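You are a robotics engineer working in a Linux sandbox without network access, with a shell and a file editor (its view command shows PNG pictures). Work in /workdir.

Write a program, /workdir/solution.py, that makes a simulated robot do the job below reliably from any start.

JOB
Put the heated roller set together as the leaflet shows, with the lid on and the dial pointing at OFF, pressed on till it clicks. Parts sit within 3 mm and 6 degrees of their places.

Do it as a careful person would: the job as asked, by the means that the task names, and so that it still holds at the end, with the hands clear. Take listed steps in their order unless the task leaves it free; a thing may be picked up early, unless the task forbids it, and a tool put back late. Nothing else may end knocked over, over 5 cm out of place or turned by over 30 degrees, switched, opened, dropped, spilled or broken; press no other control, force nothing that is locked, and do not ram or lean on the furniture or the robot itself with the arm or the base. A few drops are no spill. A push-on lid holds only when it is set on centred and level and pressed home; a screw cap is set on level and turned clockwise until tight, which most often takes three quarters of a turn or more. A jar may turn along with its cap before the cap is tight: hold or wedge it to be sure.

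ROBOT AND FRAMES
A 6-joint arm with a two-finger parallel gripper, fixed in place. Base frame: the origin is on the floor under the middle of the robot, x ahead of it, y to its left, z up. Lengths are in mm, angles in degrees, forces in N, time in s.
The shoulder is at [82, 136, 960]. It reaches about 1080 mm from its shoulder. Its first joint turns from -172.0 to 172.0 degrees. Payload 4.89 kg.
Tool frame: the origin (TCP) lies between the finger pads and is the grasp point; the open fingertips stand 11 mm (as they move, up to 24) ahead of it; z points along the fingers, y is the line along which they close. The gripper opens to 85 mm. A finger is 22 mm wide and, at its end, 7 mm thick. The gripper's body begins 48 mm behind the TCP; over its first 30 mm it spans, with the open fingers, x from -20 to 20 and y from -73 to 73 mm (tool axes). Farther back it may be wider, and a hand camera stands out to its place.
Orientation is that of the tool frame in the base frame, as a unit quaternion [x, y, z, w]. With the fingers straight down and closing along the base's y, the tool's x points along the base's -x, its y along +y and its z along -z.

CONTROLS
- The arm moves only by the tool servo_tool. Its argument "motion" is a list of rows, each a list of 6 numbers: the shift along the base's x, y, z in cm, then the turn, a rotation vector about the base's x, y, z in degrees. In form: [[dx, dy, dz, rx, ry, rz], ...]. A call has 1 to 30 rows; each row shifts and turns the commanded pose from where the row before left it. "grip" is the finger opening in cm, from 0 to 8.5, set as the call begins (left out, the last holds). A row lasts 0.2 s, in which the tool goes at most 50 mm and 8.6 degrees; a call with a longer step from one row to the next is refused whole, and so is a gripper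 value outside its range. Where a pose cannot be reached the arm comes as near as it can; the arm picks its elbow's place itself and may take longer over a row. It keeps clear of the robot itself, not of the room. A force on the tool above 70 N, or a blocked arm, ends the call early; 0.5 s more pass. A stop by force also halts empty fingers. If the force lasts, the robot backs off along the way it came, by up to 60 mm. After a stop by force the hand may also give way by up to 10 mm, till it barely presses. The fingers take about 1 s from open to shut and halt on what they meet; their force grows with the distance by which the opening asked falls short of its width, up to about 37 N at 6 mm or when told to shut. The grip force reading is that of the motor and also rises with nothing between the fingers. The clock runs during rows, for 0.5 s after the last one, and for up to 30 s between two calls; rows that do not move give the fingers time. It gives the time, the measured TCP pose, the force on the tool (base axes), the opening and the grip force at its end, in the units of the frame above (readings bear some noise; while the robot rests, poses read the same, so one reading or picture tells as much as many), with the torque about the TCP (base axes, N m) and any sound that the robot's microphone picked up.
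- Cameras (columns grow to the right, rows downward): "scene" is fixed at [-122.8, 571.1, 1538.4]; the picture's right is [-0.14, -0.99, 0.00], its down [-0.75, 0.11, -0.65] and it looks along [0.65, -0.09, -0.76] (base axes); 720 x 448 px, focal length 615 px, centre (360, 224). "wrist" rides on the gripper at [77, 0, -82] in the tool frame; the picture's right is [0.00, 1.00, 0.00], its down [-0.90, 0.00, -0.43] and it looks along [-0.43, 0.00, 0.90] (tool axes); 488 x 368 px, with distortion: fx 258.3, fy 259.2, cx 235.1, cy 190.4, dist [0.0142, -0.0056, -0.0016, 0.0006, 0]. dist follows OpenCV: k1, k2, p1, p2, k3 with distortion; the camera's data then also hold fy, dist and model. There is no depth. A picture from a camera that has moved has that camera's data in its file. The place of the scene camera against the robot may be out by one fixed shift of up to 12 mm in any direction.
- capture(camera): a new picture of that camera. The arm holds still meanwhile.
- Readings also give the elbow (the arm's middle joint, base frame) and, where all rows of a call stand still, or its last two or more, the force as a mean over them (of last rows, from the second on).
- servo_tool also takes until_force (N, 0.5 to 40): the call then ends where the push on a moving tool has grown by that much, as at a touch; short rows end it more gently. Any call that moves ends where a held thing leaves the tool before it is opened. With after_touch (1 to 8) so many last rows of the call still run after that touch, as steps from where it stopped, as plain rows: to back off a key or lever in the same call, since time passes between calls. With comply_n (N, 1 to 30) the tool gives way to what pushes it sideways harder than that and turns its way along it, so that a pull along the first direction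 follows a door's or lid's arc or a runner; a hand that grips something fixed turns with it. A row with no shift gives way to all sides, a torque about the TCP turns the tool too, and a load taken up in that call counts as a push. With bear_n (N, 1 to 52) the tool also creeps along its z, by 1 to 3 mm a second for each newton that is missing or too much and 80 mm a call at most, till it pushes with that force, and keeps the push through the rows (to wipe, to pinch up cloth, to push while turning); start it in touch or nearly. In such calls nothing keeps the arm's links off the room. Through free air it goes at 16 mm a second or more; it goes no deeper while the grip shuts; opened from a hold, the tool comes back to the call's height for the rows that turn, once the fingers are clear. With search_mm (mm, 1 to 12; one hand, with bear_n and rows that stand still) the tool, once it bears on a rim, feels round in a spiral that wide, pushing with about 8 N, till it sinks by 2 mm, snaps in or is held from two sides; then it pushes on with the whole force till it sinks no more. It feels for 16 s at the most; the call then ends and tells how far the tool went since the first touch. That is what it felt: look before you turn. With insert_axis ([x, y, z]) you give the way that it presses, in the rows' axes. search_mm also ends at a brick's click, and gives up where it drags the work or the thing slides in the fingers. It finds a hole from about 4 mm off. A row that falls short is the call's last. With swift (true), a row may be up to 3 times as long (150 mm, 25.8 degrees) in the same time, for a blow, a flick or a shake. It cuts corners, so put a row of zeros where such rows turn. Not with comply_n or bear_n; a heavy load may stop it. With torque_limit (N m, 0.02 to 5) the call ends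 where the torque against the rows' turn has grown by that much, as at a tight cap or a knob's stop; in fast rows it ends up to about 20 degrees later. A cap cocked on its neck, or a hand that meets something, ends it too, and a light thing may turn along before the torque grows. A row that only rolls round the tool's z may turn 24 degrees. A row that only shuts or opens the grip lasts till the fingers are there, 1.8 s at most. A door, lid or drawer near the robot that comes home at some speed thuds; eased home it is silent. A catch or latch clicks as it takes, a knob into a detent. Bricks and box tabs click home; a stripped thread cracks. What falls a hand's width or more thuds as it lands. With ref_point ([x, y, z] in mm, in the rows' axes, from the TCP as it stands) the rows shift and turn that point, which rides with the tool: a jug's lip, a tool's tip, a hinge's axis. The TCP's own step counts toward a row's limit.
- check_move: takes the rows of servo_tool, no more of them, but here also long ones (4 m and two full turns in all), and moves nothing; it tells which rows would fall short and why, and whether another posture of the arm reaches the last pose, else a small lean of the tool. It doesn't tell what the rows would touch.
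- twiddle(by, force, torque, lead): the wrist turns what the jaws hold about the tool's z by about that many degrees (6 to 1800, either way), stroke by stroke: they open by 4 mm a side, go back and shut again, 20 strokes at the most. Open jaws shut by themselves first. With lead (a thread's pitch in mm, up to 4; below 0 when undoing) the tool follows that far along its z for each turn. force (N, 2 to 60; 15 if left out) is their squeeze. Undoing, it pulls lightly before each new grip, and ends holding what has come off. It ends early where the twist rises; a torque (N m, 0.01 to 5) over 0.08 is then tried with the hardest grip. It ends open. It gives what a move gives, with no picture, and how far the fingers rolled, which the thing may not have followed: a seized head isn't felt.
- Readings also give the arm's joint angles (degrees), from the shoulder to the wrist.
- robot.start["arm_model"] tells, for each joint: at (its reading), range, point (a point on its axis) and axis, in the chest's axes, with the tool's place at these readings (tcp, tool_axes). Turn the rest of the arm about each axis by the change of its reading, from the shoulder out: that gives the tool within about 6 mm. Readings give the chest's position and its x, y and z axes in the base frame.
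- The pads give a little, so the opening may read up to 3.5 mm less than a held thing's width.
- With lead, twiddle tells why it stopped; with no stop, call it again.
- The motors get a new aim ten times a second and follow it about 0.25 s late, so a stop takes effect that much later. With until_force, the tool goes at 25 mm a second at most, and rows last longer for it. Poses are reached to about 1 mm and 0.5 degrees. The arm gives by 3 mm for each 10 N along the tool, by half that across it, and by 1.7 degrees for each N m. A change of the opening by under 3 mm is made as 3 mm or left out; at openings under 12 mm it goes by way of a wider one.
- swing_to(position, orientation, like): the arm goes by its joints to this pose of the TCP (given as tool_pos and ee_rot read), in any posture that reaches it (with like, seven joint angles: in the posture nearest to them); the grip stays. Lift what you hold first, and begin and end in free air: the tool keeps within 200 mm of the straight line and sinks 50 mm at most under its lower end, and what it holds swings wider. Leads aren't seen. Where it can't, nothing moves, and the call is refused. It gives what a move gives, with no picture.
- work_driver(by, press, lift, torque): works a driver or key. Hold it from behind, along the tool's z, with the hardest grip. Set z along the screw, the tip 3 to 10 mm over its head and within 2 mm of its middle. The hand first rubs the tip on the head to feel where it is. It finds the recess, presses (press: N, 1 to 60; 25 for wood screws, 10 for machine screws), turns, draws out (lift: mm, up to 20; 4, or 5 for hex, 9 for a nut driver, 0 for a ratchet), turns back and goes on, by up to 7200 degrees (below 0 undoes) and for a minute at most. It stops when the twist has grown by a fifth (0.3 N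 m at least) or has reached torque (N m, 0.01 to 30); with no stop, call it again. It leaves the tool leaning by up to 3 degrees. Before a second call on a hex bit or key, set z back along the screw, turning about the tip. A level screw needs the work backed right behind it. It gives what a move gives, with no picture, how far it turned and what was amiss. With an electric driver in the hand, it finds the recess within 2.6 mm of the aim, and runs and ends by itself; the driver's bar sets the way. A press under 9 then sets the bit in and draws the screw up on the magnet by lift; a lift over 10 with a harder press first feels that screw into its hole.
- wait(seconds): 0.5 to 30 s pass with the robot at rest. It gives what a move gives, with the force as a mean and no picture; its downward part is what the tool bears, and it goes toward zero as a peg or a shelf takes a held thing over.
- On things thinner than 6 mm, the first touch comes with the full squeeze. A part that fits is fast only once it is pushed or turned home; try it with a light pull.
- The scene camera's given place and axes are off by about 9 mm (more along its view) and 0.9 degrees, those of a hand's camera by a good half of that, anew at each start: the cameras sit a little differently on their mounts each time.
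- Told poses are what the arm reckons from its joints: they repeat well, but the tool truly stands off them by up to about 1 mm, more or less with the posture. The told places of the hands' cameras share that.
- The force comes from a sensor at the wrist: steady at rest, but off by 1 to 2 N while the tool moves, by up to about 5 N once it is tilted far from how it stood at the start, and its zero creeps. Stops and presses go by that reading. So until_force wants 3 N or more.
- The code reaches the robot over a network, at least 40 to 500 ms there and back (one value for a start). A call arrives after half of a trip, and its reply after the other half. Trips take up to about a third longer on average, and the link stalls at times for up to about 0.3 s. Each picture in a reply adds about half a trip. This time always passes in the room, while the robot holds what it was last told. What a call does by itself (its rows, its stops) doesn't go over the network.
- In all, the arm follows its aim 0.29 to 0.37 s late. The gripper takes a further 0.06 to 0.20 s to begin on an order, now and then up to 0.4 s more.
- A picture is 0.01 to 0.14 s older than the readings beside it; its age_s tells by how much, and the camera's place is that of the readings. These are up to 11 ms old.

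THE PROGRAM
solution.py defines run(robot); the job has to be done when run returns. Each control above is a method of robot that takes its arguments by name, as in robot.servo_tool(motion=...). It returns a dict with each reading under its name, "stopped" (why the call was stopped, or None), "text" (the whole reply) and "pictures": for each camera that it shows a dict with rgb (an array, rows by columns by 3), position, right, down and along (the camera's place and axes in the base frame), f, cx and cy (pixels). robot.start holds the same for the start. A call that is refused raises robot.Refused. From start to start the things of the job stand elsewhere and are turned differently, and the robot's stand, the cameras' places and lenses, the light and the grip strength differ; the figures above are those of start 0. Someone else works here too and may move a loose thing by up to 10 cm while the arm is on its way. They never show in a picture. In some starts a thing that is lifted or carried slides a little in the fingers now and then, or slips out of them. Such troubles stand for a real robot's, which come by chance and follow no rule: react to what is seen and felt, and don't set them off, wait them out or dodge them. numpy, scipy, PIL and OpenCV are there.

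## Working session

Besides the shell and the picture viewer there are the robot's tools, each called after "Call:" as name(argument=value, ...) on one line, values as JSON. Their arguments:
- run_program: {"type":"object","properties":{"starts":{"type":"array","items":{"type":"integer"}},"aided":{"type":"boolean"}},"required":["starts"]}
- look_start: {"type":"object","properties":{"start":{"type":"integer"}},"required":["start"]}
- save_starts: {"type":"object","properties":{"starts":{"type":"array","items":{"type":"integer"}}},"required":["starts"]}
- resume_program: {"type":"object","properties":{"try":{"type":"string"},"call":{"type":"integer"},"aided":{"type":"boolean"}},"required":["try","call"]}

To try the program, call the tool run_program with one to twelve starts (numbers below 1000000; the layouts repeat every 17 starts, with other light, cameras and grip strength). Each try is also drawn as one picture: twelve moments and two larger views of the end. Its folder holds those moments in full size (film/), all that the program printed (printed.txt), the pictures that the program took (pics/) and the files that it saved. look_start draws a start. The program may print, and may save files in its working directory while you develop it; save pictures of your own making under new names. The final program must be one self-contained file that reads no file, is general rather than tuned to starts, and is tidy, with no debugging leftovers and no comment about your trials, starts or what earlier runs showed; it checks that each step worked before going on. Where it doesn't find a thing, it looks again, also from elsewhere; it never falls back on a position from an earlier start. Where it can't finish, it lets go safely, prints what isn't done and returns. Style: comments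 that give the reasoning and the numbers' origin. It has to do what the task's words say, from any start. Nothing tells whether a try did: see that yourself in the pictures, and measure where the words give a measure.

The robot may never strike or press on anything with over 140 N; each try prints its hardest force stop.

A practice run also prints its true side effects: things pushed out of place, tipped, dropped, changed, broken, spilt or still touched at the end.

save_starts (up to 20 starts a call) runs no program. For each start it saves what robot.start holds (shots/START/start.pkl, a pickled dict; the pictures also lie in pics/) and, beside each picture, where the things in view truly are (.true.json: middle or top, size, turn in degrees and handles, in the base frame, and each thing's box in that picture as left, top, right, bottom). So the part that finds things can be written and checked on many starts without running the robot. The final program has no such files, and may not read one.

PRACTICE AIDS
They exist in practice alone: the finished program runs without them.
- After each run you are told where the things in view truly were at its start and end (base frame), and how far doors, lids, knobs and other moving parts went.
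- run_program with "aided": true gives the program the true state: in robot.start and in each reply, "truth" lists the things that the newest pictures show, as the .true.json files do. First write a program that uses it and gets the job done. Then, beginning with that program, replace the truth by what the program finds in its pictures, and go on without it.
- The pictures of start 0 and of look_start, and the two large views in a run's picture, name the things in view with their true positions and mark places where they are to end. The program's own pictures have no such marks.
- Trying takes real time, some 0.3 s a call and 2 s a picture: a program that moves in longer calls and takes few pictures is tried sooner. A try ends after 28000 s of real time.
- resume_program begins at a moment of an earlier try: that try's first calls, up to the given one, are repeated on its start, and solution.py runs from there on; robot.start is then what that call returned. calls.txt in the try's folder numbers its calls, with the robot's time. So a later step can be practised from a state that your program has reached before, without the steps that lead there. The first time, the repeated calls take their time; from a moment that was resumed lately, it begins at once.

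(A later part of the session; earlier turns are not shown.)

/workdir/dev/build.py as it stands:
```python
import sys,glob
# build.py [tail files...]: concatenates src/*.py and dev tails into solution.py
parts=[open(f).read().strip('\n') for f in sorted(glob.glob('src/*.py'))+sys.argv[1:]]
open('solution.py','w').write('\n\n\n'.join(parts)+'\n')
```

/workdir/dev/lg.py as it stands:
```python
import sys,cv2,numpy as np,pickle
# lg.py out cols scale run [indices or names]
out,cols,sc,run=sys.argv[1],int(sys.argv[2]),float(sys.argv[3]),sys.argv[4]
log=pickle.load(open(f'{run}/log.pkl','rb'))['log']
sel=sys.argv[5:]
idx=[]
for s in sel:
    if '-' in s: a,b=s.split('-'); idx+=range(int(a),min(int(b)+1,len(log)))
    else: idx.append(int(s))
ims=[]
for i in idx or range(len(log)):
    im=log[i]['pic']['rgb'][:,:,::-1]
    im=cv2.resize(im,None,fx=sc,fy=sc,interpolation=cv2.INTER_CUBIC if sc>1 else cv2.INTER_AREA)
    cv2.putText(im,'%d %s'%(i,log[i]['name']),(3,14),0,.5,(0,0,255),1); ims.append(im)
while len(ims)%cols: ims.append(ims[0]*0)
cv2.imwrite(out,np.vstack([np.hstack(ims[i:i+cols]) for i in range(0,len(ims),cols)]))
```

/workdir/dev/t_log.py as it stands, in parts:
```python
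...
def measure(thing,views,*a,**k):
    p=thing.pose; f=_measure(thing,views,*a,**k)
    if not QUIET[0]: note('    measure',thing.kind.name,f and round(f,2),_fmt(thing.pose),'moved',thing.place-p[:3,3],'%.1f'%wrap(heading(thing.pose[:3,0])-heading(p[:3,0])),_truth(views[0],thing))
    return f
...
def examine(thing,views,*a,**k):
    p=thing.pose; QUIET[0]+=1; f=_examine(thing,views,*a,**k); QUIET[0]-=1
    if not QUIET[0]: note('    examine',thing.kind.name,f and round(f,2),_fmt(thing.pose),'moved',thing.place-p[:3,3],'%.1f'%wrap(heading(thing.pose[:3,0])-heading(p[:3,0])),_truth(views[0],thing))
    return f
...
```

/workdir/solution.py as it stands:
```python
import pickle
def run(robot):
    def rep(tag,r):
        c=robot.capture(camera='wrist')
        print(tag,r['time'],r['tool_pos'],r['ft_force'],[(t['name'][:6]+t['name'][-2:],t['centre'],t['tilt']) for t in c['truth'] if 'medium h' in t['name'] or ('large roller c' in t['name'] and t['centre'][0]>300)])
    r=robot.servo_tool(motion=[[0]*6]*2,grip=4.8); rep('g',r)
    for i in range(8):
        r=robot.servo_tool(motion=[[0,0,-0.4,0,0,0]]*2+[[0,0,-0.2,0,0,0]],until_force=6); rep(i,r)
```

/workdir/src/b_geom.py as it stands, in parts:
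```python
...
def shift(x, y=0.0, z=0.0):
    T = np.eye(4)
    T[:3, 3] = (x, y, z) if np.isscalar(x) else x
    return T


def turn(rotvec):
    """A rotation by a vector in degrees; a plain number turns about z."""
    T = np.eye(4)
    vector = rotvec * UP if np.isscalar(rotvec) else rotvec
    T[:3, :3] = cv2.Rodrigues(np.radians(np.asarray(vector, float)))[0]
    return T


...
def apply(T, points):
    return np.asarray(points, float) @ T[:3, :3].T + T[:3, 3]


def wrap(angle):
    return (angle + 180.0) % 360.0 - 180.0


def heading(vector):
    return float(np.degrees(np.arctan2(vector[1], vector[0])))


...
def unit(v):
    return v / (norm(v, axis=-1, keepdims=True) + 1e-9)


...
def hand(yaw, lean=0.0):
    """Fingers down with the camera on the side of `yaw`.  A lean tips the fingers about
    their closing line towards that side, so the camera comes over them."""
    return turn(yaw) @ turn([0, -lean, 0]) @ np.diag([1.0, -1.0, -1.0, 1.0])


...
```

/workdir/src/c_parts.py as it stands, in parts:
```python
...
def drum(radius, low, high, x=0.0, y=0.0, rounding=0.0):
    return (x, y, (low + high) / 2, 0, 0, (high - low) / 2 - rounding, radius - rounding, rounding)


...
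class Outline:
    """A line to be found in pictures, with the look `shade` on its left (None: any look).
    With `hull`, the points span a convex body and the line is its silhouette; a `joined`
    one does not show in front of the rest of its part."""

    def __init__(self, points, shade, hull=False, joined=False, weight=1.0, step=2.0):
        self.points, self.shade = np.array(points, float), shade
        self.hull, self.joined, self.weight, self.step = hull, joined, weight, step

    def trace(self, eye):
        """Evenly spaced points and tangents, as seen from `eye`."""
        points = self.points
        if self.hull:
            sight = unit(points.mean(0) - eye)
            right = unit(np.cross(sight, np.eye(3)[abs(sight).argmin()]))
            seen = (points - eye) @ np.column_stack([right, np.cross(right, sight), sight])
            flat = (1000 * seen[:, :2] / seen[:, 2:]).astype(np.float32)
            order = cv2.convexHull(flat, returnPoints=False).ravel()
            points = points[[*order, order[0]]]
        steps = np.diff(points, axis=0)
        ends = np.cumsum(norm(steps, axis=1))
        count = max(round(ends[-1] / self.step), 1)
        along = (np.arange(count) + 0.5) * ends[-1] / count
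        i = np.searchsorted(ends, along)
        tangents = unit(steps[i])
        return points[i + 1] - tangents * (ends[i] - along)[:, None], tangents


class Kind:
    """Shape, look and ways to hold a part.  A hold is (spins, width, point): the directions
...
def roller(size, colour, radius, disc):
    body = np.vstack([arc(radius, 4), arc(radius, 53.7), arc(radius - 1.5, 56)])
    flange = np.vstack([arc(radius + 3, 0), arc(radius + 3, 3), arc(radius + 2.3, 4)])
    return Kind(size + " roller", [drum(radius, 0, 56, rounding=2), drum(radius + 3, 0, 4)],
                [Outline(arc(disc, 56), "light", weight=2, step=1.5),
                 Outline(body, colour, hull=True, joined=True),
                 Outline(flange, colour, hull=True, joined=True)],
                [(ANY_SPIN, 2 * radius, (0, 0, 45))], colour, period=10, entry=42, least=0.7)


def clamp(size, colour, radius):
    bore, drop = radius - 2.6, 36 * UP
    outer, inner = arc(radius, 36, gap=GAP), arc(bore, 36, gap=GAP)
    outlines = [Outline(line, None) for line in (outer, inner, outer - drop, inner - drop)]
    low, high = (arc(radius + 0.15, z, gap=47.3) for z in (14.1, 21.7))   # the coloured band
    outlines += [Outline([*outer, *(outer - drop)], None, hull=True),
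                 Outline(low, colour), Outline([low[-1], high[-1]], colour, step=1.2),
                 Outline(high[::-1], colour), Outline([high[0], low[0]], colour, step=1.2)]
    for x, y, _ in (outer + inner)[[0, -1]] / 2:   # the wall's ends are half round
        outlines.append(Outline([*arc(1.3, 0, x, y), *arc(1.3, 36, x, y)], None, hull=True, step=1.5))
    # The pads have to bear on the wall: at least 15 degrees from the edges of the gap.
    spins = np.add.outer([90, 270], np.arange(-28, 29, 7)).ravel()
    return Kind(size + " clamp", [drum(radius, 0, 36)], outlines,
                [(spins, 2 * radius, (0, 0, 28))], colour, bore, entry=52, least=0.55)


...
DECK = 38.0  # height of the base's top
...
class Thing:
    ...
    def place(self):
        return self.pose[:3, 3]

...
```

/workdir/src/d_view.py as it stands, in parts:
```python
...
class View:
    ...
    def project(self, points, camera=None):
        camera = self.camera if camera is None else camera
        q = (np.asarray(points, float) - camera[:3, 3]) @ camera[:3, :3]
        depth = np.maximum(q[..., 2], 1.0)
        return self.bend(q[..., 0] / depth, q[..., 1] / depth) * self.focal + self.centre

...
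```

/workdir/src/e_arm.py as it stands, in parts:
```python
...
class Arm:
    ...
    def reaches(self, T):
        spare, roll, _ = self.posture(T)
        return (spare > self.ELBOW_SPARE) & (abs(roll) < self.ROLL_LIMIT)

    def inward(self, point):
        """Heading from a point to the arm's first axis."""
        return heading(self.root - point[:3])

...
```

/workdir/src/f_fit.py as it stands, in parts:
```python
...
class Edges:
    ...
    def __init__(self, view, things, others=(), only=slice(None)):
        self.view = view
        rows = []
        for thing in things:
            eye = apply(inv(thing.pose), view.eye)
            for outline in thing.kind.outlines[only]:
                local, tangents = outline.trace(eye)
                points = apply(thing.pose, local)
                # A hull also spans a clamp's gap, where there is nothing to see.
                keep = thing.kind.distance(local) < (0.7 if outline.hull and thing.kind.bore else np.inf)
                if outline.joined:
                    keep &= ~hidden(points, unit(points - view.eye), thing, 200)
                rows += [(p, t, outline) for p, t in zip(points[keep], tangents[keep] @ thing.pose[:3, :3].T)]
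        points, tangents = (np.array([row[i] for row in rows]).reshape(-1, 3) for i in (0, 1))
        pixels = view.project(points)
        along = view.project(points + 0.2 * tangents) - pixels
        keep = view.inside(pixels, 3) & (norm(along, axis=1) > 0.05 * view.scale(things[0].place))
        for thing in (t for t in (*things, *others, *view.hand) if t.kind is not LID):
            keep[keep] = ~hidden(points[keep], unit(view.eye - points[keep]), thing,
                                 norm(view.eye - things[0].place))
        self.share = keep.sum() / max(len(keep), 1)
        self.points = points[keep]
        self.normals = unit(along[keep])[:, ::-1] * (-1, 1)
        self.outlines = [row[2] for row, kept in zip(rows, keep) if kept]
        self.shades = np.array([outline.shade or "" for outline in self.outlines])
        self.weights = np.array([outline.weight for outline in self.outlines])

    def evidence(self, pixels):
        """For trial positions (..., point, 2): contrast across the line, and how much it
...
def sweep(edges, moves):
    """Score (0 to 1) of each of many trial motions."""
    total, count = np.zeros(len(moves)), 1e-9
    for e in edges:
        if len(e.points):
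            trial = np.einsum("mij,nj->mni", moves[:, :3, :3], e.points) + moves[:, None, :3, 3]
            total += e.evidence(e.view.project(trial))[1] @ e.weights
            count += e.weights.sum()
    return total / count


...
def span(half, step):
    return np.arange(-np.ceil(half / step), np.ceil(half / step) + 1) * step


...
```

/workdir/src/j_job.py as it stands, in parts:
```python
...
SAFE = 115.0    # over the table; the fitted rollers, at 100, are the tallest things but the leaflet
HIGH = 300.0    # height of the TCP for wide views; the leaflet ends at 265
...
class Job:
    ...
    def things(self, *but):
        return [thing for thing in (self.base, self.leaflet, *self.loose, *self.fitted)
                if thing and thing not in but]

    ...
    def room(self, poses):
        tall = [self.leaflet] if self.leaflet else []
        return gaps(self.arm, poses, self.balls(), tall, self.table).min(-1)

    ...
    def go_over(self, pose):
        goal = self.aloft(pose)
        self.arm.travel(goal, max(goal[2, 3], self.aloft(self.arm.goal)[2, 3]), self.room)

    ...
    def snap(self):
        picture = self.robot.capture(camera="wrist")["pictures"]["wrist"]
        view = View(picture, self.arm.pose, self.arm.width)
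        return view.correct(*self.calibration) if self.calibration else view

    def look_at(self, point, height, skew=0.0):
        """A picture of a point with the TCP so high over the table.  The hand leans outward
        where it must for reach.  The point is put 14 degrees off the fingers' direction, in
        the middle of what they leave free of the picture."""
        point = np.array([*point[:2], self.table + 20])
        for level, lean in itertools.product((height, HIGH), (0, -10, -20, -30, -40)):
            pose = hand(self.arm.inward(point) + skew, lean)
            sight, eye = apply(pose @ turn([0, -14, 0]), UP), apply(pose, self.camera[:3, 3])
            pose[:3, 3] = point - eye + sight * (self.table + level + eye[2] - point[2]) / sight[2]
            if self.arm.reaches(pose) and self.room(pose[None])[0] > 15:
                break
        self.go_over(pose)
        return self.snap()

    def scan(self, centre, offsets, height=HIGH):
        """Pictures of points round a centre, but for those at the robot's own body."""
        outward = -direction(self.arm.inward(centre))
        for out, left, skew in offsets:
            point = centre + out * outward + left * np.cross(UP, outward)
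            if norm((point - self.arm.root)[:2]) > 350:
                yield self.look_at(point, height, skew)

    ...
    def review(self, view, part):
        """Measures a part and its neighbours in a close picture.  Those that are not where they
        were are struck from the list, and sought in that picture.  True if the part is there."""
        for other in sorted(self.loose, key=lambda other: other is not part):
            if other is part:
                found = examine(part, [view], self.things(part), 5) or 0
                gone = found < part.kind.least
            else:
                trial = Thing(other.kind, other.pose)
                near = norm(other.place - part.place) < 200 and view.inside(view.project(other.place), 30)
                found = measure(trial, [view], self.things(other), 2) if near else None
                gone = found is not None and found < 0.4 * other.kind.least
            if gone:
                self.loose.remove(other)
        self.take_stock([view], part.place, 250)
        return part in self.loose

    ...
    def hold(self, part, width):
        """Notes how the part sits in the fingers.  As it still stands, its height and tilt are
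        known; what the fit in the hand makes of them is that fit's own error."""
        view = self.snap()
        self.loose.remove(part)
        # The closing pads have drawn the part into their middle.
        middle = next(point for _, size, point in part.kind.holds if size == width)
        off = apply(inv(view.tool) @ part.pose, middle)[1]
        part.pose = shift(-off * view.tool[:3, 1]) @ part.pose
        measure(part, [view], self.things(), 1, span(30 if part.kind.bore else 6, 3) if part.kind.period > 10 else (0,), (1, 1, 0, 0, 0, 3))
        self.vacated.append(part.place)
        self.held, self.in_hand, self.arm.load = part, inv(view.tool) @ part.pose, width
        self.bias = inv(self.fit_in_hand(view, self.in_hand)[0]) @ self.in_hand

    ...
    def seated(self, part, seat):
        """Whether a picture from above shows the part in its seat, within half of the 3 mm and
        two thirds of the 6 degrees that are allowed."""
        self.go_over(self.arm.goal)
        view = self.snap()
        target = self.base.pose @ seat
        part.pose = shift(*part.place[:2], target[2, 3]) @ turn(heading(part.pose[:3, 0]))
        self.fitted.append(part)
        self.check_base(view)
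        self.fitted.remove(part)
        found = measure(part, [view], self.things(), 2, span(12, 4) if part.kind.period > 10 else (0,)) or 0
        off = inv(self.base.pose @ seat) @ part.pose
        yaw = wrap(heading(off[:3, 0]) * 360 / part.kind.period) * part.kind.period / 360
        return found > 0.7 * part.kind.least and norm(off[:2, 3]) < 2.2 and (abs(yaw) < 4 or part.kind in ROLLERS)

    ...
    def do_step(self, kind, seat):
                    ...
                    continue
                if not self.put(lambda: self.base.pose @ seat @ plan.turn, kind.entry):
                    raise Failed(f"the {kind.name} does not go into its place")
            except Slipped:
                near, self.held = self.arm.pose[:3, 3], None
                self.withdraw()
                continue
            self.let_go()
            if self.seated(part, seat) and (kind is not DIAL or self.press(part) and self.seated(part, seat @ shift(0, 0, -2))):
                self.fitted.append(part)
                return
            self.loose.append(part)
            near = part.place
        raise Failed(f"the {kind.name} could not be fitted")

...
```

View /tmp/m.png

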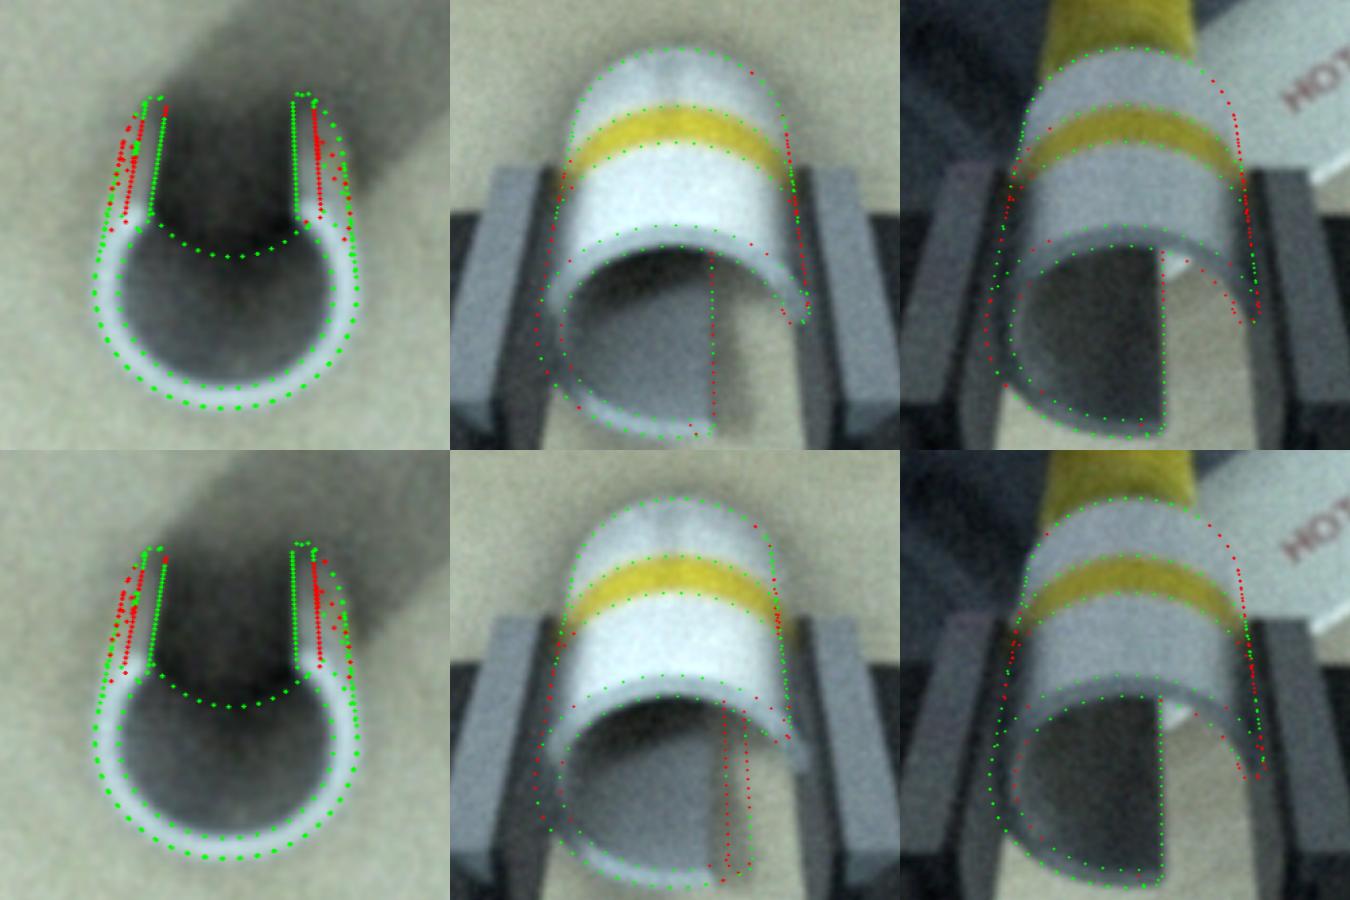

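```bash
cd /workdir && python - <<'E'
def sub(f,a,b):
    s=open(f).read(); assert s.count(a)==1,(f,a,s.count(a)); open(f,'w').write(s.replace(a,b))
sub('src/c_parts.py','''    With `hull`, the points span a convex body and the line is its silhouette; a `joined`
    one does not show in front of the rest of its part."""''','''    With `hull`, the points span a convex body and the line is its silhouette; it does not show
    where the rest of its part lies less than `joined` mm behind it."""''')
sub('src/c_parts.py',"joined=False","joined=0.0")
s=open('src/c_parts.py').read().replace("joined=True","joined=200"); open('src/c_parts.py','w').write(s)
sub('src/c_parts.py',"None, hull=True, step=1.5))","None, hull=True, joined=6, step=1.5))")
sub('src/f_fit.py',"unit(points - view.eye), thing, 200)","unit(points - view.eye), thing, outline.joined)")
E
python dev/t_yaw.py runs/013_start{0,2,4,5} runs/012* | grep clamp
python - <<'E'
def sub(f,a,b):
    s=open(f).read(); assert s.count(a)==1,(f,a,s.count(a)); open(f,'w').write(s.replace(a,b))
sub('/workdir/src/f_fit.py','''    """Score (0 to 1) of each of many trial motions."""
    total, count = np.zeros(len(moves)), 1e-9''','''    """Score of each of many trial motions: points on an edge count for it, others against."""
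    total = np.zeros(len(moves))''')
sub('/workdir/src/f_fit.py','''            total += e.evidence(e.view.project(trial))[1] @ e.weights
            count += e.weights.sum()
    return total / count''','''            total += (e.evidence(e.view.project(trial))[1] - 0.4) @ e.weights
    return total''')
E
echo; python dev/t_yaw.py runs/013_start{0,2,4,5} runs/012* | grep clamp
```

```text
('clamp', 'hold', 'post', 'front') 8 mean 0.9 rms 2.2 worst [ 4.47  3.83 -1.78  1.23] found [0.65 0.74]
('clamp', 'hold', 'table', 'back') 4 mean 6.5 rms 10.5 worst [20.85  2.34  1.58  1.29] found [0.7  0.73]
('clamp', 'hold', 'table', 'front') 18 mean 0.1 rms 0.4 worst [ 0.84 -0.62 -0.61  0.61] found [0.65 0.77]
('clamp', 'seated', 'post', 'back') 4 mean -10.7 rms 11.9 worst [-17.79 -10.91 -10.89  -3.08] found [0.82 0.87]
('clamp', 'seated', 'post', 'front') 24 mean 0.1 rms 1.4 worst [ 3.24 -2.77 -1.96 -1.74] found [0.76 0.85]
('clamp', 'take', 'post', 'back') 4 mean 57.3 rms 69.0 worst [101.37  86.54  35.25   5.89] found [0.87 0.89]
('clamp', 'take', 'post', 'front') 4 mean -1.0 rms 1.1 worst [-1.61 -1.16 -1.11 -0.05] found [0.71 0.83]
('clamp', 'take', 'table', 'back') 3 mean 1.6 rms 2.0 worst [3.28 0.74 0.64] found [0.81 0.81]
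('clamp', 'take', 'table', 'front') 20 mean 0.3 rms 0.9 worst [ 1.81  1.57 -1.54  1.5 ] found [0.7  0.88]

('clamp', 'hold', 'post', 'front') 8 mean 0.9 rms 2.2 worst [ 4.47  3.83 -1.78  1.23] found [0.65 0.74]
('clamp', 'hold', 'table', 'back') 4 mean 6.3 rms 10.1 worst [19.93  2.34  1.58  1.29] found [0.7  0.73]
('clamp', 'hold', 'table', 'front') 18 mean 0.1 rms 0.4 worst [ 0.84 -0.62 -0.61  0.61] found [0.65 0.77]
('clamp', 'seated', 'post', 'back') 4 mean -10.4 rms 11.6 worst [-17.79 -10.89  -9.68  -3.08] found [0.82 0.85]
('clamp', 'seated', 'post', 'front') 24 mean 0.5 rms 2.4 worst [ 8.26  6.26 -2.77 -1.95] found [0.54 0.84]
('clamp', 'take', 'post', 'back') 4 mean 106.7 rms 109.5 worst [148.05  99.05  95.91  83.7 ] found [0.73 0.87]
('clamp', 'take', 'post', 'front') 4 mean -1.0 rms 1.1 worst [-1.61 -1.16 -1.11 -0.06] found [0.71 0.83]
('clamp', 'take', 'table', 'back') 3 mean 1.6 rms 2.0 worst [3.28 0.74 0.64] found [0.81 0.81]
('clamp', 'take', 'table', 'front') 20 mean 0.3 rms 0.9 worst [ 1.8   1.55 -1.54  1.5 ] found [0.7  0.88]
```

```bash
cd /workdir && cat > dev/sub.py <<'E'
def sub(f,a,b):
    f='/workdir/'+f; s=open(f).read(); assert s.count(a)==1,(f,a,s.count(a)); open(f,'w').write(s.replace(a,b))
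def cut(f,a,b,new):
    f='/workdir/'+f; s=open(f).read(); assert s.count(a)==1,(f,a,s.count(a)); i=s.index(a); j=s.index(b,i) if b else len(s); open(f,'w').write(s[:i]+new+s[j:])
E
python - <<'E'
exec(open('/workdir/dev/sub.py').read())
sub('src/f_fit.py','''    """Score of each of many trial motions: points on an edge count for it, others against."""
    total = np.zeros(len(moves))''','''    """Score (0 to 1) of each of many trial motions."""
    total, count = np.zeros(len(moves)), 1e-9''')
sub('src/f_fit.py','''            total += (e.evidence(e.view.project(trial))[1] - 0.4) @ e.weights
    return total''','''            total += e.evidence(e.view.project(trial))[1] @ e.weights
            count += e.weights.sum()
    return total / count''')
cut('src/c_parts.py',"    # The pads have to bear on the wall","\n\nROLLERS",'''    # The pads have to bear on the wall, 15 degrees or more from its ends.  The turn is best
    # seen with the gap towards the camera.
    holds = [(side + np.arange(-28, 29, 7), 2 * radius, (0, 0, 28)) for side in (270, 90)]
    return Kind(size + " clamp", [drum(radius, 0, 36)], outlines, holds, colour, bore, entry=52, least=0.55)
''')
sub('src/j_job.py',"span(30 if part.kind.bore else 6, 3) if","span(9, 3) if")
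cut('src/j_job.py',"    def look_at(","    def scan(",'''    def look_at(self, point, height, skew=0.0, slant=0):
        """A picture of a point with the TCP so high over the table, and the camera on the side
        that lies `skew` from the robot's.  The hand leans by `slant`, and more where it must for
        reach.  The point is put 14 degrees off the fingers' direction, in the middle of what
        they leave free of the picture."""
        point = np.array([*point[:2], max(point[2], self.table + 20)])
        for level, turned, lean in itertools.product((height, HIGH), (1, 0.8, 0.5, 0), range(-slant, -41, -10)):
            pose = hand(self.arm.inward(point) + turned * skew, lean)
            sight, eye = apply(pose @ turn([0, -14, 0]), UP), apply(pose, self.camera[:3, 3])
            pose[:3, 3] = point - eye + sight * (self.table + level + eye[2] - point[2]) / sight[2]
            if self.arm.reaches(pose) and self.room(pose[None])[0] > 15:
                break
        self.go_over(pose)
        return self.snap()

    def look_from_front(self, point, height):
        """The clamps' gaps show only from the front of the base."""
        return self.look_at(point, height, wrap(heading(-self.base.pose[:3, 1]) - self.arm.inward(point)), 10)

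''')
sub('src/j_job.py','''                found = examine(part, [view], self.things(part), 5) or 0
''','''                # On a post, the turn has just been measured from a better side.
                on_post = part.place[2] > self.table + DECK - 5
                found = (measure(part, [view], self.things(part), 2, leeway=(2, 2, 0, 0, 0, 0)) if on_post
                         else examine(part, [view], self.things(part), 5)) or 0
''')
sub('src/j_job.py','''        self.go_over(self.arm.goal)
        view = self.snap()
        target = self.base.pose @ seat
''','''        target = self.base.pose @ seat
        if part.kind.bore:
            view = self.look_from_front(apply(target, part.kind.middle), SAFE + 15)
        else:
            self.go_over(self.arm.goal)
            view = self.snap()
''')
sub('src/j_job.py',"span(12, 4) if part.kind.period > 10 else (0,)) or 0","span(24, 4) if part.kind.period > 10 else (0,)) or 0")
sub('src/j_job.py'," and self.seated(part, seat @ shift(0, 0, -2))):","):")
E
python dev/build.py dev/t_log.py && python -c "import ast;ast.parse(open('solution.py').read())"
```

```text
(no output)
```

Call:
run_program(starts=[1,6,7,8,9,10,11,12], aided=true)

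```text
start 1: the program ran to its end; ended at 737 s after 362 calls; force stops 0; side effects: none; picture: runs/015_start1/film.png
truly, at the start (base frame, mm): heated roller base middle [597.0, 639.0, 783.0], turned -49.0 degrees; grey heat guard middle [567.0, 892.0, 754.0], turned 26.0 degrees; large heated roller middle [549.0, 443.0, 768.0], turned 39.0 degrees; large roller clamp middle [373.0, 766.0, 758.0], turned -66.0 degrees; medium heated roller middle [448.0, 723.0, 768.0], turned -4.0 degrees; medium roller clamp middle [757.0, 669.0, 758.0], turned 42.0 degrees; large heated roller middle [487.0, 530.0, 768.0], turned -154.0 degrees; large roller clamp middle [736.0, 256.0, 758.0], turned -111.0 degrees; small heated roller middle [745.0, 367.0, 768.0], turned -45.0 degrees; small roller clamp middle [390.0, 585.0, 758.0], turned 56.0 degrees; small heated roller middle [296.0, 678.0, 768.0], turned -73.0 degrees; small roller clamp middle [601.0, 392.0, 758.0], turned -130.0 degrees; clear roller lid middle [777.0, 496.0, 785.0], turned -37.0 degrees; purple heat dial middle [641.0, 331.0, 748.0], turned 166.0 degrees
truly, at the end (base frame, mm): heated roller base middle [597.0, 639.0, 783.0], turned -49.0 degrees; grey heat guard middle [612.0, 652.0, 792.0], turned -49.0 degrees; large heated roller middle [667.0, 628.0, 812.0], turned 18.0 degrees; large roller clamp middle [600.0, 712.0, 806.0], turned -49.0 degrees; medium heated roller middle [631.0, 670.0, 812.0], turned -17.0 degrees; medium roller clamp middle [633.0, 672.0, 806.0], turned -49.0 degrees; large heated roller middle [597.0, 710.0, 812.0], turned -119.0 degrees; large roller clamp middle [669.0, 629.0, 806.0], turned -49.0 degrees; small heated roller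 middle [621.0, 601.0, 812.0], turned -25.0 degrees; small roller clamp middle [564.0, 669.0, 806.0], turned -49.0 degrees; small heated roller middle [563.0, 668.0, 812.0], turned -95.0 degrees; small roller clamp middle [623.0, 602.0, 806.0], turned -50.0 degrees; clear roller lid middle [612.0, 653.0, 823.0], turned -49.0 degrees; purple heat dial middle [565.0, 583.0, 787.0], turned -48.0 degrees; leaflet middle [916.0, 736.0, 873.0], turned -39.0 degrees
The roller set is put together.
pics 65 calls 362 t 737 cpu 74 {'SLID': 2, 'spiral': 3, 'DETOUR': 2}

start 6: the program ran to its end; ended at 70 s after 40 calls; force stops 0; side effects: none; picture: runs/015_start6/film.png
truly, at the start (base frame, mm): heated roller base middle [511.0, 681.0, 783.0], turned 147.0 degrees; grey heat guard middle [396.0, 878.0, 754.0], turned 122.0 degrees; large heated roller middle [442.0, 437.0, 768.0], turned 177.0 degrees; large roller clamp middle [216.0, 787.0, 758.0], turned 46.0 degrees; medium heated roller middle [329.0, 728.0, 768.0], turned -102.0 degrees; medium roller clamp middle [533.0, 421.0, 758.0], turned 164.0 degrees; large heated roller middle [326.0, 600.0, 768.0], turned 66.0 degrees; large roller clamp middle [517.0, 355.0, 758.0], turned -43.0 degrees; small heated roller middle [598.0, 446.0, 768.0], turned 99.0 degrees; small roller clamp middle [283.0, 665.0, 758.0], turned 147.0 degrees; small heated roller middle [259.0, 755.0, 768.0], turned -33.0 degrees; small roller clamp middle [408.0, 541.0, 758.0], turned 104.0 degrees; clear roller lid middle [699.0, 519.0, 785.0], turned -35.0 degrees; purple heat dial middle [615.0, 220.0, 748.0], turned -76.0 degrees
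truly, at the end (base frame, mm): heated roller base middle [511.0, 681.0, 783.0], turned 147.0 degrees; grey heat guard middle [396.0, 878.0, 754.0], turned 122.0 degrees; large roller clamp middle [216.0, 787.0, 758.0], turned 46.0 degrees; medium heated roller middle [329.0, 728.0, 768.0], turned -102.0 degrees; large heated roller middle [326.0, 600.0, 768.0], turned 66.0 degrees; small roller clamp middle [283.0, 665.0, 758.0], turned 147.0 degrees; small heated roller middle [259.0, 755.0, 768.0], turned -33.0 degrees; small roller clamp middle [408.0, 541.0, 758.0], turned 104.0 degrees; clear roller lid middle [699.0, 519.0, 785.0], turned -35.0 degrees; purple heat dial middle [615.0, 220.0, 748.0], turned -76.0 degrees; folded pink t-shirt middle [785.0, 283.0, 770.0], turned -44.0 degrees; folded teal t-shirt middle [776.0, 280.0, 750.0], turned -46.0 degrees
Not done: the base is not found.  Still to fit: guard, medium roller, large roller, large roller, medium clamp, large clamp, large clamp, small roller, small roller, small clamp, small clamp, dial, lid
pics 19 calls 40 t 69 cpu 7 {}

start 7: the program ran to its end; ended at 699 s after 347 calls; force stops 0; side effects: none; picture: runs/015_start7/film.png
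truly, at the start (base frame, mm): heated roller base middle [459.0, 637.0, 783.0], turned -47.0 degrees; grey heat guard middle [388.0, 855.0, 754.0], turned 142.0 degrees; large heated roller middle [425.0, 439.0, 768.0], turned -101.0 degrees; large roller clamp middle [234.0, 641.0, 758.0], turned -161.0 degrees; medium heated roller middle [307.0, 749.0, 768.0], turned -22.0 degrees; medium roller clamp middle [596.0, 689.0, 758.0], turned 28.0 degrees; large heated roller middle [297.0, 607.0, 768.0], turned -102.0 degrees; large roller clamp middle [492.0, 379.0, 758.0], turned 170.0 degrees; small heated roller middle [604.0, 339.0, 768.0], turned -178.0 degrees; small roller clamp middle [502.0, 490.0, 758.0], turned -65.0 degrees; small heated roller middle [164.0, 656.0, 768.0], turned -156.0 degrees; small roller clamp middle [516.0, 791.0, 758.0], turned -7.0 degrees; clear roller lid middle [654.0, 542.0, 785.0], turned 63.0 degrees; purple heat dial middle [600.0, 230.0, 748.0], turned -36.0 degrees; folded pink t-shirt middle [785.0, 283.0, 770.0], turned -44.0 degrees; folded teal t-shirt middle [776.0, 280.0, 750.0], turned -46.0 degrees
truly, at the end (base frame, mm): heated roller base middle [459.0, 637.0, 783.0], turned -47.0 degrees; grey heat guard middle [474.0, 650.0, 792.0], turned -47.0 degrees; large heated roller middle [530.0, 630.0, 812.0], turned -66.0 degrees; large roller clamp middle [457.0, 710.0, 806.0], turned -46.0 degrees; medium heated roller middle [493.0, 669.0, 812.0], turned -42.0 degrees; medium roller clamp middle [495.0, 670.0, 806.0], turned -46.0 degrees; large heated roller middle [456.0, 708.0, 812.0], turned -85.0 degrees; large roller clamp middle [532.0, 631.0, 806.0], turned -47.0 degrees; small heated roller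 middle [484.0, 601.0, 812.0], turned -160.0 degrees; small roller clamp middle [426.0, 665.0, 806.0], turned -47.0 degrees; small heated roller middle [425.0, 664.0, 812.0], turned -171.0 degrees; small roller clamp middle [486.0, 602.0, 806.0], turned -46.0 degrees; clear roller lid middle [474.0, 650.0, 823.0], turned 134.0 degrees; purple heat dial middle [429.0, 580.0, 787.0], turned -47.0 degrees; leaflet middle [777.0, 776.0, 873.0], turned -47.0 degrees
The roller set is put together.
pics 68 calls 347 t 698 cpu 74 {'SLID': 1, 'spiral': 2}

start 8: the program ran to its end; ended at 699 s after 345 calls; force stops 0; side effects: none; picture: runs/015_start8/film.png
truly, at the start (base frame, mm): heated roller base middle [567.0, 659.0, 783.0], turned -50.0 degrees; grey heat guard middle [497.0, 879.0, 754.0], turned -46.0 degrees; large heated roller middle [524.0, 489.0, 768.0], turned -24.0 degrees; large roller clamp middle [690.0, 759.0, 758.0], turned -60.0 degrees; medium heated roller middle [405.0, 764.0, 768.0], turned -159.0 degrees; medium roller clamp middle [657.0, 370.0, 758.0], turned 38.0 degrees; large heated roller middle [380.0, 652.0, 768.0], turned -108.0 degrees; large roller clamp middle [721.0, 389.0, 758.0], turned -30.0 degrees; small heated roller middle [664.0, 454.0, 768.0], turned 90.0 degrees; small roller clamp middle [369.0, 845.0, 758.0], turned -115.0 degrees; small heated roller middle [337.0, 736.0, 768.0], turned 109.0 degrees; small roller clamp middle [410.0, 574.0, 758.0], turned 120.0 degrees; clear roller lid middle [787.0, 527.0, 785.0], turned -21.0 degrees; purple heat dial middle [703.0, 282.0, 748.0], turned 118.0 degrees
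truly, at the end (base frame, mm): heated roller base middle [567.0, 658.0, 783.0], turned -50.0 degrees; grey heat guard middle [582.0, 671.0, 792.0], turned -50.0 degrees; large heated roller middle [568.0, 729.0, 812.0], turned 15.0 degrees; large roller clamp middle [569.0, 730.0, 806.0], turned -50.0 degrees; medium heated roller middle [602.0, 687.0, 812.0], turned -170.0 degrees; medium roller clamp middle [604.0, 688.0, 806.0], turned -51.0 degrees; large heated roller middle [637.0, 646.0, 812.0], turned -153.0 degrees; large roller clamp middle [638.0, 648.0, 806.0], turned -48.0 degrees; small heated roller middle [534.0, 687.0, 812.0], turned 111.0 degrees; small roller clamp middle [591.0, 621.0, 806.0], turned -50.0 degrees; small heated roller middle [590.0, 620.0, 812.0], turned 86.0 degrees; small roller clamp middle [536.0, 689.0, 806.0], turned -49.0 degrees; clear roller lid middle [581.0, 670.0, 823.0], turned 130.0 degrees; purple heat dial middle [534.0, 602.0, 787.0], turned -52.0 degrees; leaflet middle [791.0, 874.0, 873.0], turned -45.0 degrees
The roller set is put together.
pics 67 calls 345 t 699 cpu 72 {'SLID': 2, 'spiral': 1}

start 9: the program ran to its end; ended at 812 s after 371 calls; force stops 0; side effects: none; picture: runs/015_start9/film.png
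truly, at the start (base frame, mm): heated roller base middle [560.0, 670.0, 783.0], turned -138.0 degrees; grey heat guard middle [486.0, 879.0, 754.0], turned -44.0 degrees; large heated roller middle [617.0, 490.0, 768.0], turned 40.0 degrees; large roller clamp middle [451.0, 547.0, 758.0], turned 59.0 degrees; medium heated roller middle [346.0, 772.0, 768.0], turned -34.0 degrees; medium roller clamp middle [653.0, 541.0, 758.0], turned -95.0 degrees; large heated roller middle [347.0, 652.0, 768.0], turned -51.0 degrees; large roller clamp middle [652.0, 378.0, 758.0], turned -44.0 degrees; small heated roller middle [755.0, 446.0, 768.0], turned -47.0 degrees; small roller clamp middle [455.0, 767.0, 758.0], turned 117.0 degrees; small heated roller middle [248.0, 766.0, 768.0], turned -159.0 degrees; small roller clamp middle [394.0, 614.0, 758.0], turned -70.0 degrees; clear roller lid middle [791.0, 569.0, 785.0], turned -42.0 degrees; purple heat dial middle [711.0, 471.0, 748.0], turned -34.0 degrees
truly, at the end (base frame, mm): heated roller base middle [560.0, 670.0, 783.0], turned -138.0 degrees; grey heat guard middle [574.0, 655.0, 792.0], turned -138.0 degrees; large heated roller middle [632.0, 672.0, 812.0], turned 52.0 degrees; large roller clamp middle [634.0, 669.0, 806.0], turned -138.0 degrees; medium heated roller middle [592.0, 636.0, 812.0], turned -60.0 degrees; medium roller clamp middle [593.0, 635.0, 806.0], turned -137.0 degrees; large heated roller middle [551.0, 600.0, 812.0], turned -60.0 degrees; large roller clamp middle [552.0, 598.0, 806.0], turned -139.0 degrees; small heated roller middle [589.0, 704.0, 812.0], turned -32.0 degrees; small roller clamp middle [591.0, 703.0, 806.0], turned -138.0 degrees; small heated roller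 middle [523.0, 645.0, 812.0], turned -175.0 degrees; small roller clamp middle [525.0, 644.0, 806.0], turned -139.0 degrees; clear roller lid middle [575.0, 655.0, 823.0], turned 42.0 degrees; purple heat dial middle [504.0, 701.0, 787.0], turned -138.0 degrees; leaflet middle [844.0, 817.0, 873.0], turned -36.0 degrees
The roller set is put together.
pics 75 calls 371 t 812 cpu 81 {'SLID': 2, 'False': 2}

start 10: the program ran to its end; ended at 184 s after 56 calls; force stops 0; side effects: none; picture: runs/015_start10/film.png
truly, at the start (base frame, mm): heated roller base middle [534.0, 533.0, 783.0], turned -41.0 degrees; grey heat guard middle [470.0, 779.0, 754.0], turned -42.0 degrees; large heated roller middle [488.0, 365.0, 768.0], turned -112.0 degrees; large roller clamp middle [336.0, 623.0, 758.0], turned 138.0 degrees; medium heated roller middle [335.0, 712.0, 768.0], turned -70.0 degrees; medium roller clamp middle [614.0, 650.0, 758.0], turned -61.0 degrees; large heated roller middle [334.0, 520.0, 768.0], turned 66.0 degrees; large roller clamp middle [672.0, 280.0, 758.0], turned -6.0 degrees; small heated roller middle [684.0, 417.0, 768.0], turned 152.0 degrees; small roller clamp middle [458.0, 667.0, 758.0], turned -53.0 degrees; small heated roller middle [216.0, 658.0, 768.0], turned -14.0 degrees; small roller clamp middle [671.0, 606.0, 758.0], turned -5.0 degrees; clear roller lid middle [788.0, 460.0, 785.0], turned -49.0 degrees; purple heat dial middle [645.0, 185.0, 748.0], turned -69.0 degrees
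truly, at the end (base frame, mm): heated roller base middle [534.0, 533.0, 783.0], turned -41.0 degrees; grey heat guard middle [470.0, 779.0, 754.0], turned -42.0 degrees; large roller clamp middle [336.0, 623.0, 758.0], turned 138.0 degrees; medium heated roller middle [335.0, 712.0, 768.0], turned -70.0 degrees; medium roller clamp middle [614.0, 650.0, 758.0], turned -61.0 degrees; large heated roller middle [334.0, 520.0, 768.0], turned 66.0 degrees; large roller clamp middle [672.0, 280.0, 758.0], turned -6.0 degrees; small heated roller middle [684.0, 417.0, 768.0], turned 152.0 degrees; small roller clamp middle [458.0, 667.0, 758.0], turned -53.0 degrees; small heated roller middle [216.0, 658.0, 768.0], turned -14.0 degrees; small roller clamp middle [671.0, 606.0, 758.0], turned -5.0 degrees; clear roller lid middle [788.0, 460.0, 785.0], turned -49.0 degrees; purple heat dial middle [645.0, 185.0, 748.0], turned -69.0 degrees; folded pink t-shirt middle [855.0, 213.0, 770.0], turned -44.0 degrees; folded teal t-shirt middle [847.0, 209.0, 750.0], turned -46.0 degrees
Not done: the guard is not found.  Still to fit: guard, medium roller, large roller, large roller, medium clamp, large clamp, large clamp, small roller, small roller, small clamp, small clamp, dial, lid
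pics 25 calls 56 t 184 cpu 135 {}

start 11: the program ran to its end; ended at 335 s after 169 calls; force stops 0; side effects: none; picture: runs/015_start11/film.png
truly, at the start (base frame, mm): heated roller base middle [562.0, 649.0, 783.0], turned -44.0 degrees; grey heat guard middle [460.0, 846.0, 754.0], turned -45.0 degrees; large heated roller middle [563.0, 435.0, 768.0], turned -151.0 degrees; large roller clamp middle [597.0, 872.0, 758.0], turned 54.0 degrees; medium heated roller middle [357.0, 771.0, 768.0], turned -34.0 degrees; medium roller clamp middle [698.0, 448.0, 758.0], turned 147.0 degrees; large heated roller middle [441.0, 573.0, 768.0], turned 167.0 degrees; large roller clamp middle [498.0, 476.0, 758.0], turned 37.0 degrees; small heated roller middle [740.0, 400.0, 768.0], turned -177.0 degrees; small roller clamp middle [377.0, 617.0, 758.0], turned 64.0 degrees; small heated roller middle [305.0, 697.0, 768.0], turned 126.0 degrees; small roller clamp middle [631.0, 794.0, 758.0], turned -33.0 degrees; clear roller lid middle [779.0, 553.0, 785.0], turned -25.0 degrees; purple heat dial middle [654.0, 297.0, 748.0], turned 114.0 degrees
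truly, at the end (base frame, mm): heated roller base middle [562.0, 649.0, 783.0], turned -44.0 degrees; grey heat guard middle [576.0, 664.0, 792.0], turned -44.0 degrees; large heated roller middle [633.0, 645.0, 812.0], turned -170.0 degrees; large roller clamp middle [597.0, 872.0, 758.0], turned 54.0 degrees; medium heated roller middle [594.0, 682.0, 812.0], turned -50.0 degrees; medium roller clamp middle [596.0, 685.0, 806.0], turned -44.0 degrees; large heated roller middle [556.0, 721.0, 812.0], turned -165.0 degrees; large roller clamp middle [558.0, 722.0, 806.0], turned -44.0 degrees; small heated roller middle [740.0, 400.0, 768.0], turned -177.0 degrees; small roller clamp middle [377.0, 617.0, 758.0], turned 64.0 degrees; small heated roller middle [305.0, 697.0, 768.0], turned 126.0 degrees; small roller clamp middle [631.0, 794.0, 758.0], turned -33.0 degrees; clear roller lid middle [779.0, 553.0, 785.0], turned -25.0 degrees; purple heat dial middle [654.0, 297.0, 748.0], turned 114.0 degrees; leaflet middle [890.0, 786.0, 873.0], turned -34.0 degrees
Not done: the hand cannot get at the large clamp.  Still to fit: large clamp, small roller, small roller, small clamp, small clamp, dial, lid
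pics 38 calls 169 t 335 cpu 56 {}

start 12: the program ran to its end; ended at 655 s after 346 calls; force stops 0; side effects: none; picture: runs/015_start12/film.png
truly, at the start (base frame, mm): heated roller base middle [536.0, 587.0, 783.0], turned -45.0 degrees; grey heat guard middle [440.0, 798.0, 754.0], turned -48.0 degrees; large heated roller middle [559.0, 374.0, 768.0], turned 6.0 degrees; large roller clamp middle [400.0, 698.0, 758.0], turned -121.0 degrees; medium heated roller middle [327.0, 679.0, 768.0], turned -88.0 degrees; medium roller clamp middle [636.0, 665.0, 758.0], turned -97.0 degrees; large heated roller middle [350.0, 560.0, 768.0], turned 106.0 degrees; large roller clamp middle [452.0, 410.0, 758.0], turned 168.0 degrees; small heated roller middle [658.0, 430.0, 768.0], turned 49.0 degrees; small roller clamp middle [259.0, 573.0, 758.0], turned -47.0 degrees; small heated roller middle [249.0, 743.0, 768.0], turned -65.0 degrees; small roller clamp middle [280.0, 644.0, 758.0], turned 168.0 degrees; clear roller lid middle [762.0, 494.0, 785.0], turned -45.0 degrees; purple heat dial middle [616.0, 311.0, 748.0], turned -116.0 degrees
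truly, at the end (base frame, mm): heated roller base middle [536.0, 587.0, 783.0], turned -45.0 degrees; grey heat guard middle [550.0, 601.0, 792.0], turned -45.0 degrees; large heated roller middle [607.0, 581.0, 812.0], turned -1.0 degrees; large roller clamp middle [532.0, 660.0, 806.0], turned -45.0 degrees; medium heated roller middle [568.0, 620.0, 812.0], turned -97.0 degrees; medium roller clamp middle [570.0, 621.0, 806.0], turned -44.0 degrees; large heated roller middle [531.0, 658.0, 812.0], turned 67.0 degrees; large roller clamp middle [610.0, 584.0, 806.0], turned -44.0 degrees; small heated roller middle [500.0, 614.0, 812.0], turned 56.0 degrees; small roller clamp middle [564.0, 552.0, 806.0], turned -46.0 degrees; small heated roller middle [562.0, 551.0, 812.0], turned -93.0 degrees; small roller clamp middle [503.0, 616.0, 806.0], turned -44.0 degrees; clear roller lid middle [550.0, 602.0, 823.0], turned -45.0 degrees; purple heat dial middle [507.0, 529.0, 787.0], turned -44.0 degrees; leaflet middle [734.0, 812.0, 873.0], turned -38.0 degrees
The roller set is put together.
pics 67 calls 346 t 655 cpu 77 {'SLID': 1, 'spiral': 2}
```

```bash
cd /workdir && cat runs/015_start1/printed.txt | cut -c1-200; ls runs/015_start1/film; cut -c1-220 runs/015_start6/notes.txt | head -30; echo; cut -c1-220 runs/015_start10/notes.txt | head -40; python dev/lg.py /tmp/m.png 4 0.8 runs/015_start6 0-7; python dev/lg.py /tmp/m2.png 4 0.8 runs/015_start10 0-11
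```

```text
The roller set is put together.
pics 65 calls 362 t 737 cpu 74 {'SLID': 2, 'spiral': 3, 'DETOUR': 2}
00_0s.png
01_24s.png
02_78s.png
03_107s.png
04_136s.png
05_177s.png
06_235s.png
07_302s.png
08_381s.png
09_472s.png
10_622s.png
11_737s.png
  pic 0 #4 t6 look_at<survey<run lag [ 0.3  0.3 -0.2]
  pic 1 #6 t10 look_at<scan<survey lag [ 0.4 -0.4  0. ]
  pic 2 #8 t13 look_at<scan<survey lag [-0.1 -0.5 -0.1]
  pic 3 #10 t16 look_at<scan<survey lag [ 0.2 -0.4 -0.1]
  pic 4 #12 t19 look_at<scan<survey lag [-0.  -0.6 -0.2]
  pic 5 #14 t22 look_at<scan<survey lag [ 0.  -0.3  0.2]
  pic 6 #16 t25 look_at<scan<survey lag [-0.1  0.  -0. ]
    find base []
  pic 7 #18 t30 look_at<scan<survey lag [-0.1  0.1 -0.3]
  pic 8 #20 t33 look_at<scan<survey lag [-0.2  0.1  0. ]
  pic 9 #22 t36 look_at<scan<survey lag [ 0.2 -0.3  0.3]
  pic 10 #24 t39 look_at<scan<survey lag [ 0.2  0.4 -0. ]
  pic 11 #26 t42 look_at<scan<survey lag [ 0.1 -0.1 -0. ]
  pic 12 #28 t44 look_at<scan<survey lag [ 0.  -0.1  0.1]
    find base []
  pic 13 #30 t50 look_at<scan<survey lag [ 0.3 -0.2 -0. ]
  pic 14 #32 t54 look_at<scan<survey lag [-0.3 -0.3 -0.1]
  pic 15 #34 t58 look_at<scan<survey lag [-0.5 -0.3 -0.3]
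  pic 16 #36 t62 look_at<scan<survey lag [-0.1  0.1  0.1]
  pic 17 #38 t66 look_at<scan<survey lag [ 0.5 -0.2 -0.2]
  pic 18 #40 t69 look_at<scan<survey lag [ 0.1 -0.3  0.3]
    find base []

  pic 0 #4 t6 look_at<survey<run lag [0.2 0.2 0.4]
  pic 1 #6 t9 look_at<scan<survey lag [-0.2 -0.5 -0.2]
  pic 2 #8 t12 look_at<scan<survey lag [ 0.5 -0.1 -0.3]
  pic 3 #10 t15 look_at<scan<survey lag [0.1 0.4 0.2]
  pic 4 #12 t18 look_at<scan<survey lag [ 0.2 -0.  -0. ]
  pic 5 #14 t20 look_at<scan<survey lag [ 0.1 -0.3  0.3]
  pic 6 #16 t23 look_at<scan<survey lag [ 0.2 -0.5 -0.1]
    find base [(0.91, '(534.7 532.0 740.3 y-40.8 t0.0)')]
  pic 7 #18 t28 look_at<scan<survey lag [ 0.4 -0.  -0.1]
  pic 8 #20 t31 look_at<scan<survey lag [-0.1 -0.1  0. ]
  pic 9 #22 t34 look_at<scan<survey lag [ 0.8  0.1 -0.2]
  pic 10 #24 t36 look_at<scan<survey lag [-0.2  0.3 -0.3]
  pic 11 #26 t39 look_at<scan<survey lag [0.4 0.  0.2]
  pic 12 #28 t41 look_at<scan<survey lag [ 0.4 -0.1  0.1]
    find base [(0.91, '(534.7 532.4 740.0 y-40.8 t0.0)')]
    find large roller [(0.99, '(334.7 519.5 740.0 y127.8 t0.0)'), (0.94, '(488.5 364.5 740.0 y-163.7 t0.0)')]
    find medium roller []
    find small roller [(0.98, '(217.7 657.2 740.0 y101.3 t0.0)')]
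    find guard []
    find lid [(0.62, '(788.4 459.1 740.0 y131.0 t0.0)'), (0.61, '(788.4 459.0 740.0 y131.0 t0.0)'), (0.51, '(784.4 807.3 740.0 y37.6 t0.0)')]
    find dial [(0.88, '(645.0 184.5 740.0 y-67.9 t0.0)')]
    find large clamp [(0.84, '(671.5 277.3 740.0 y-3.7 t0.0)')]
    find medium clamp []
    find small clamp []
  pic 13 #31 t76 look_at<survey<run lag [-0.1  0.4  0.1]
    measure base 0.96 (534.5 532.2 739.7 y-40.8 t0.0) moved [-0.3 -0.2 -0.2] -0.0 err [ 0.5 -0.8 -0.3] yaw 0.2 truetilt 0
STEP 0 guard #31 t76
  pic 14 #35 t80 look_at<scan<search lag [0.1 0.4 0.1]
    find medium roller []
    find small roller []
    find guard []
    find large clamp []
    find medium clamp []
    find small clamp []
  pic 15 #37 t86 look_at<scan<search lag [ 0.  -0.2  0.2]
    find medium roller []
    find small roller []
    find guard []
    find large clamp []
    find medium clamp []
```

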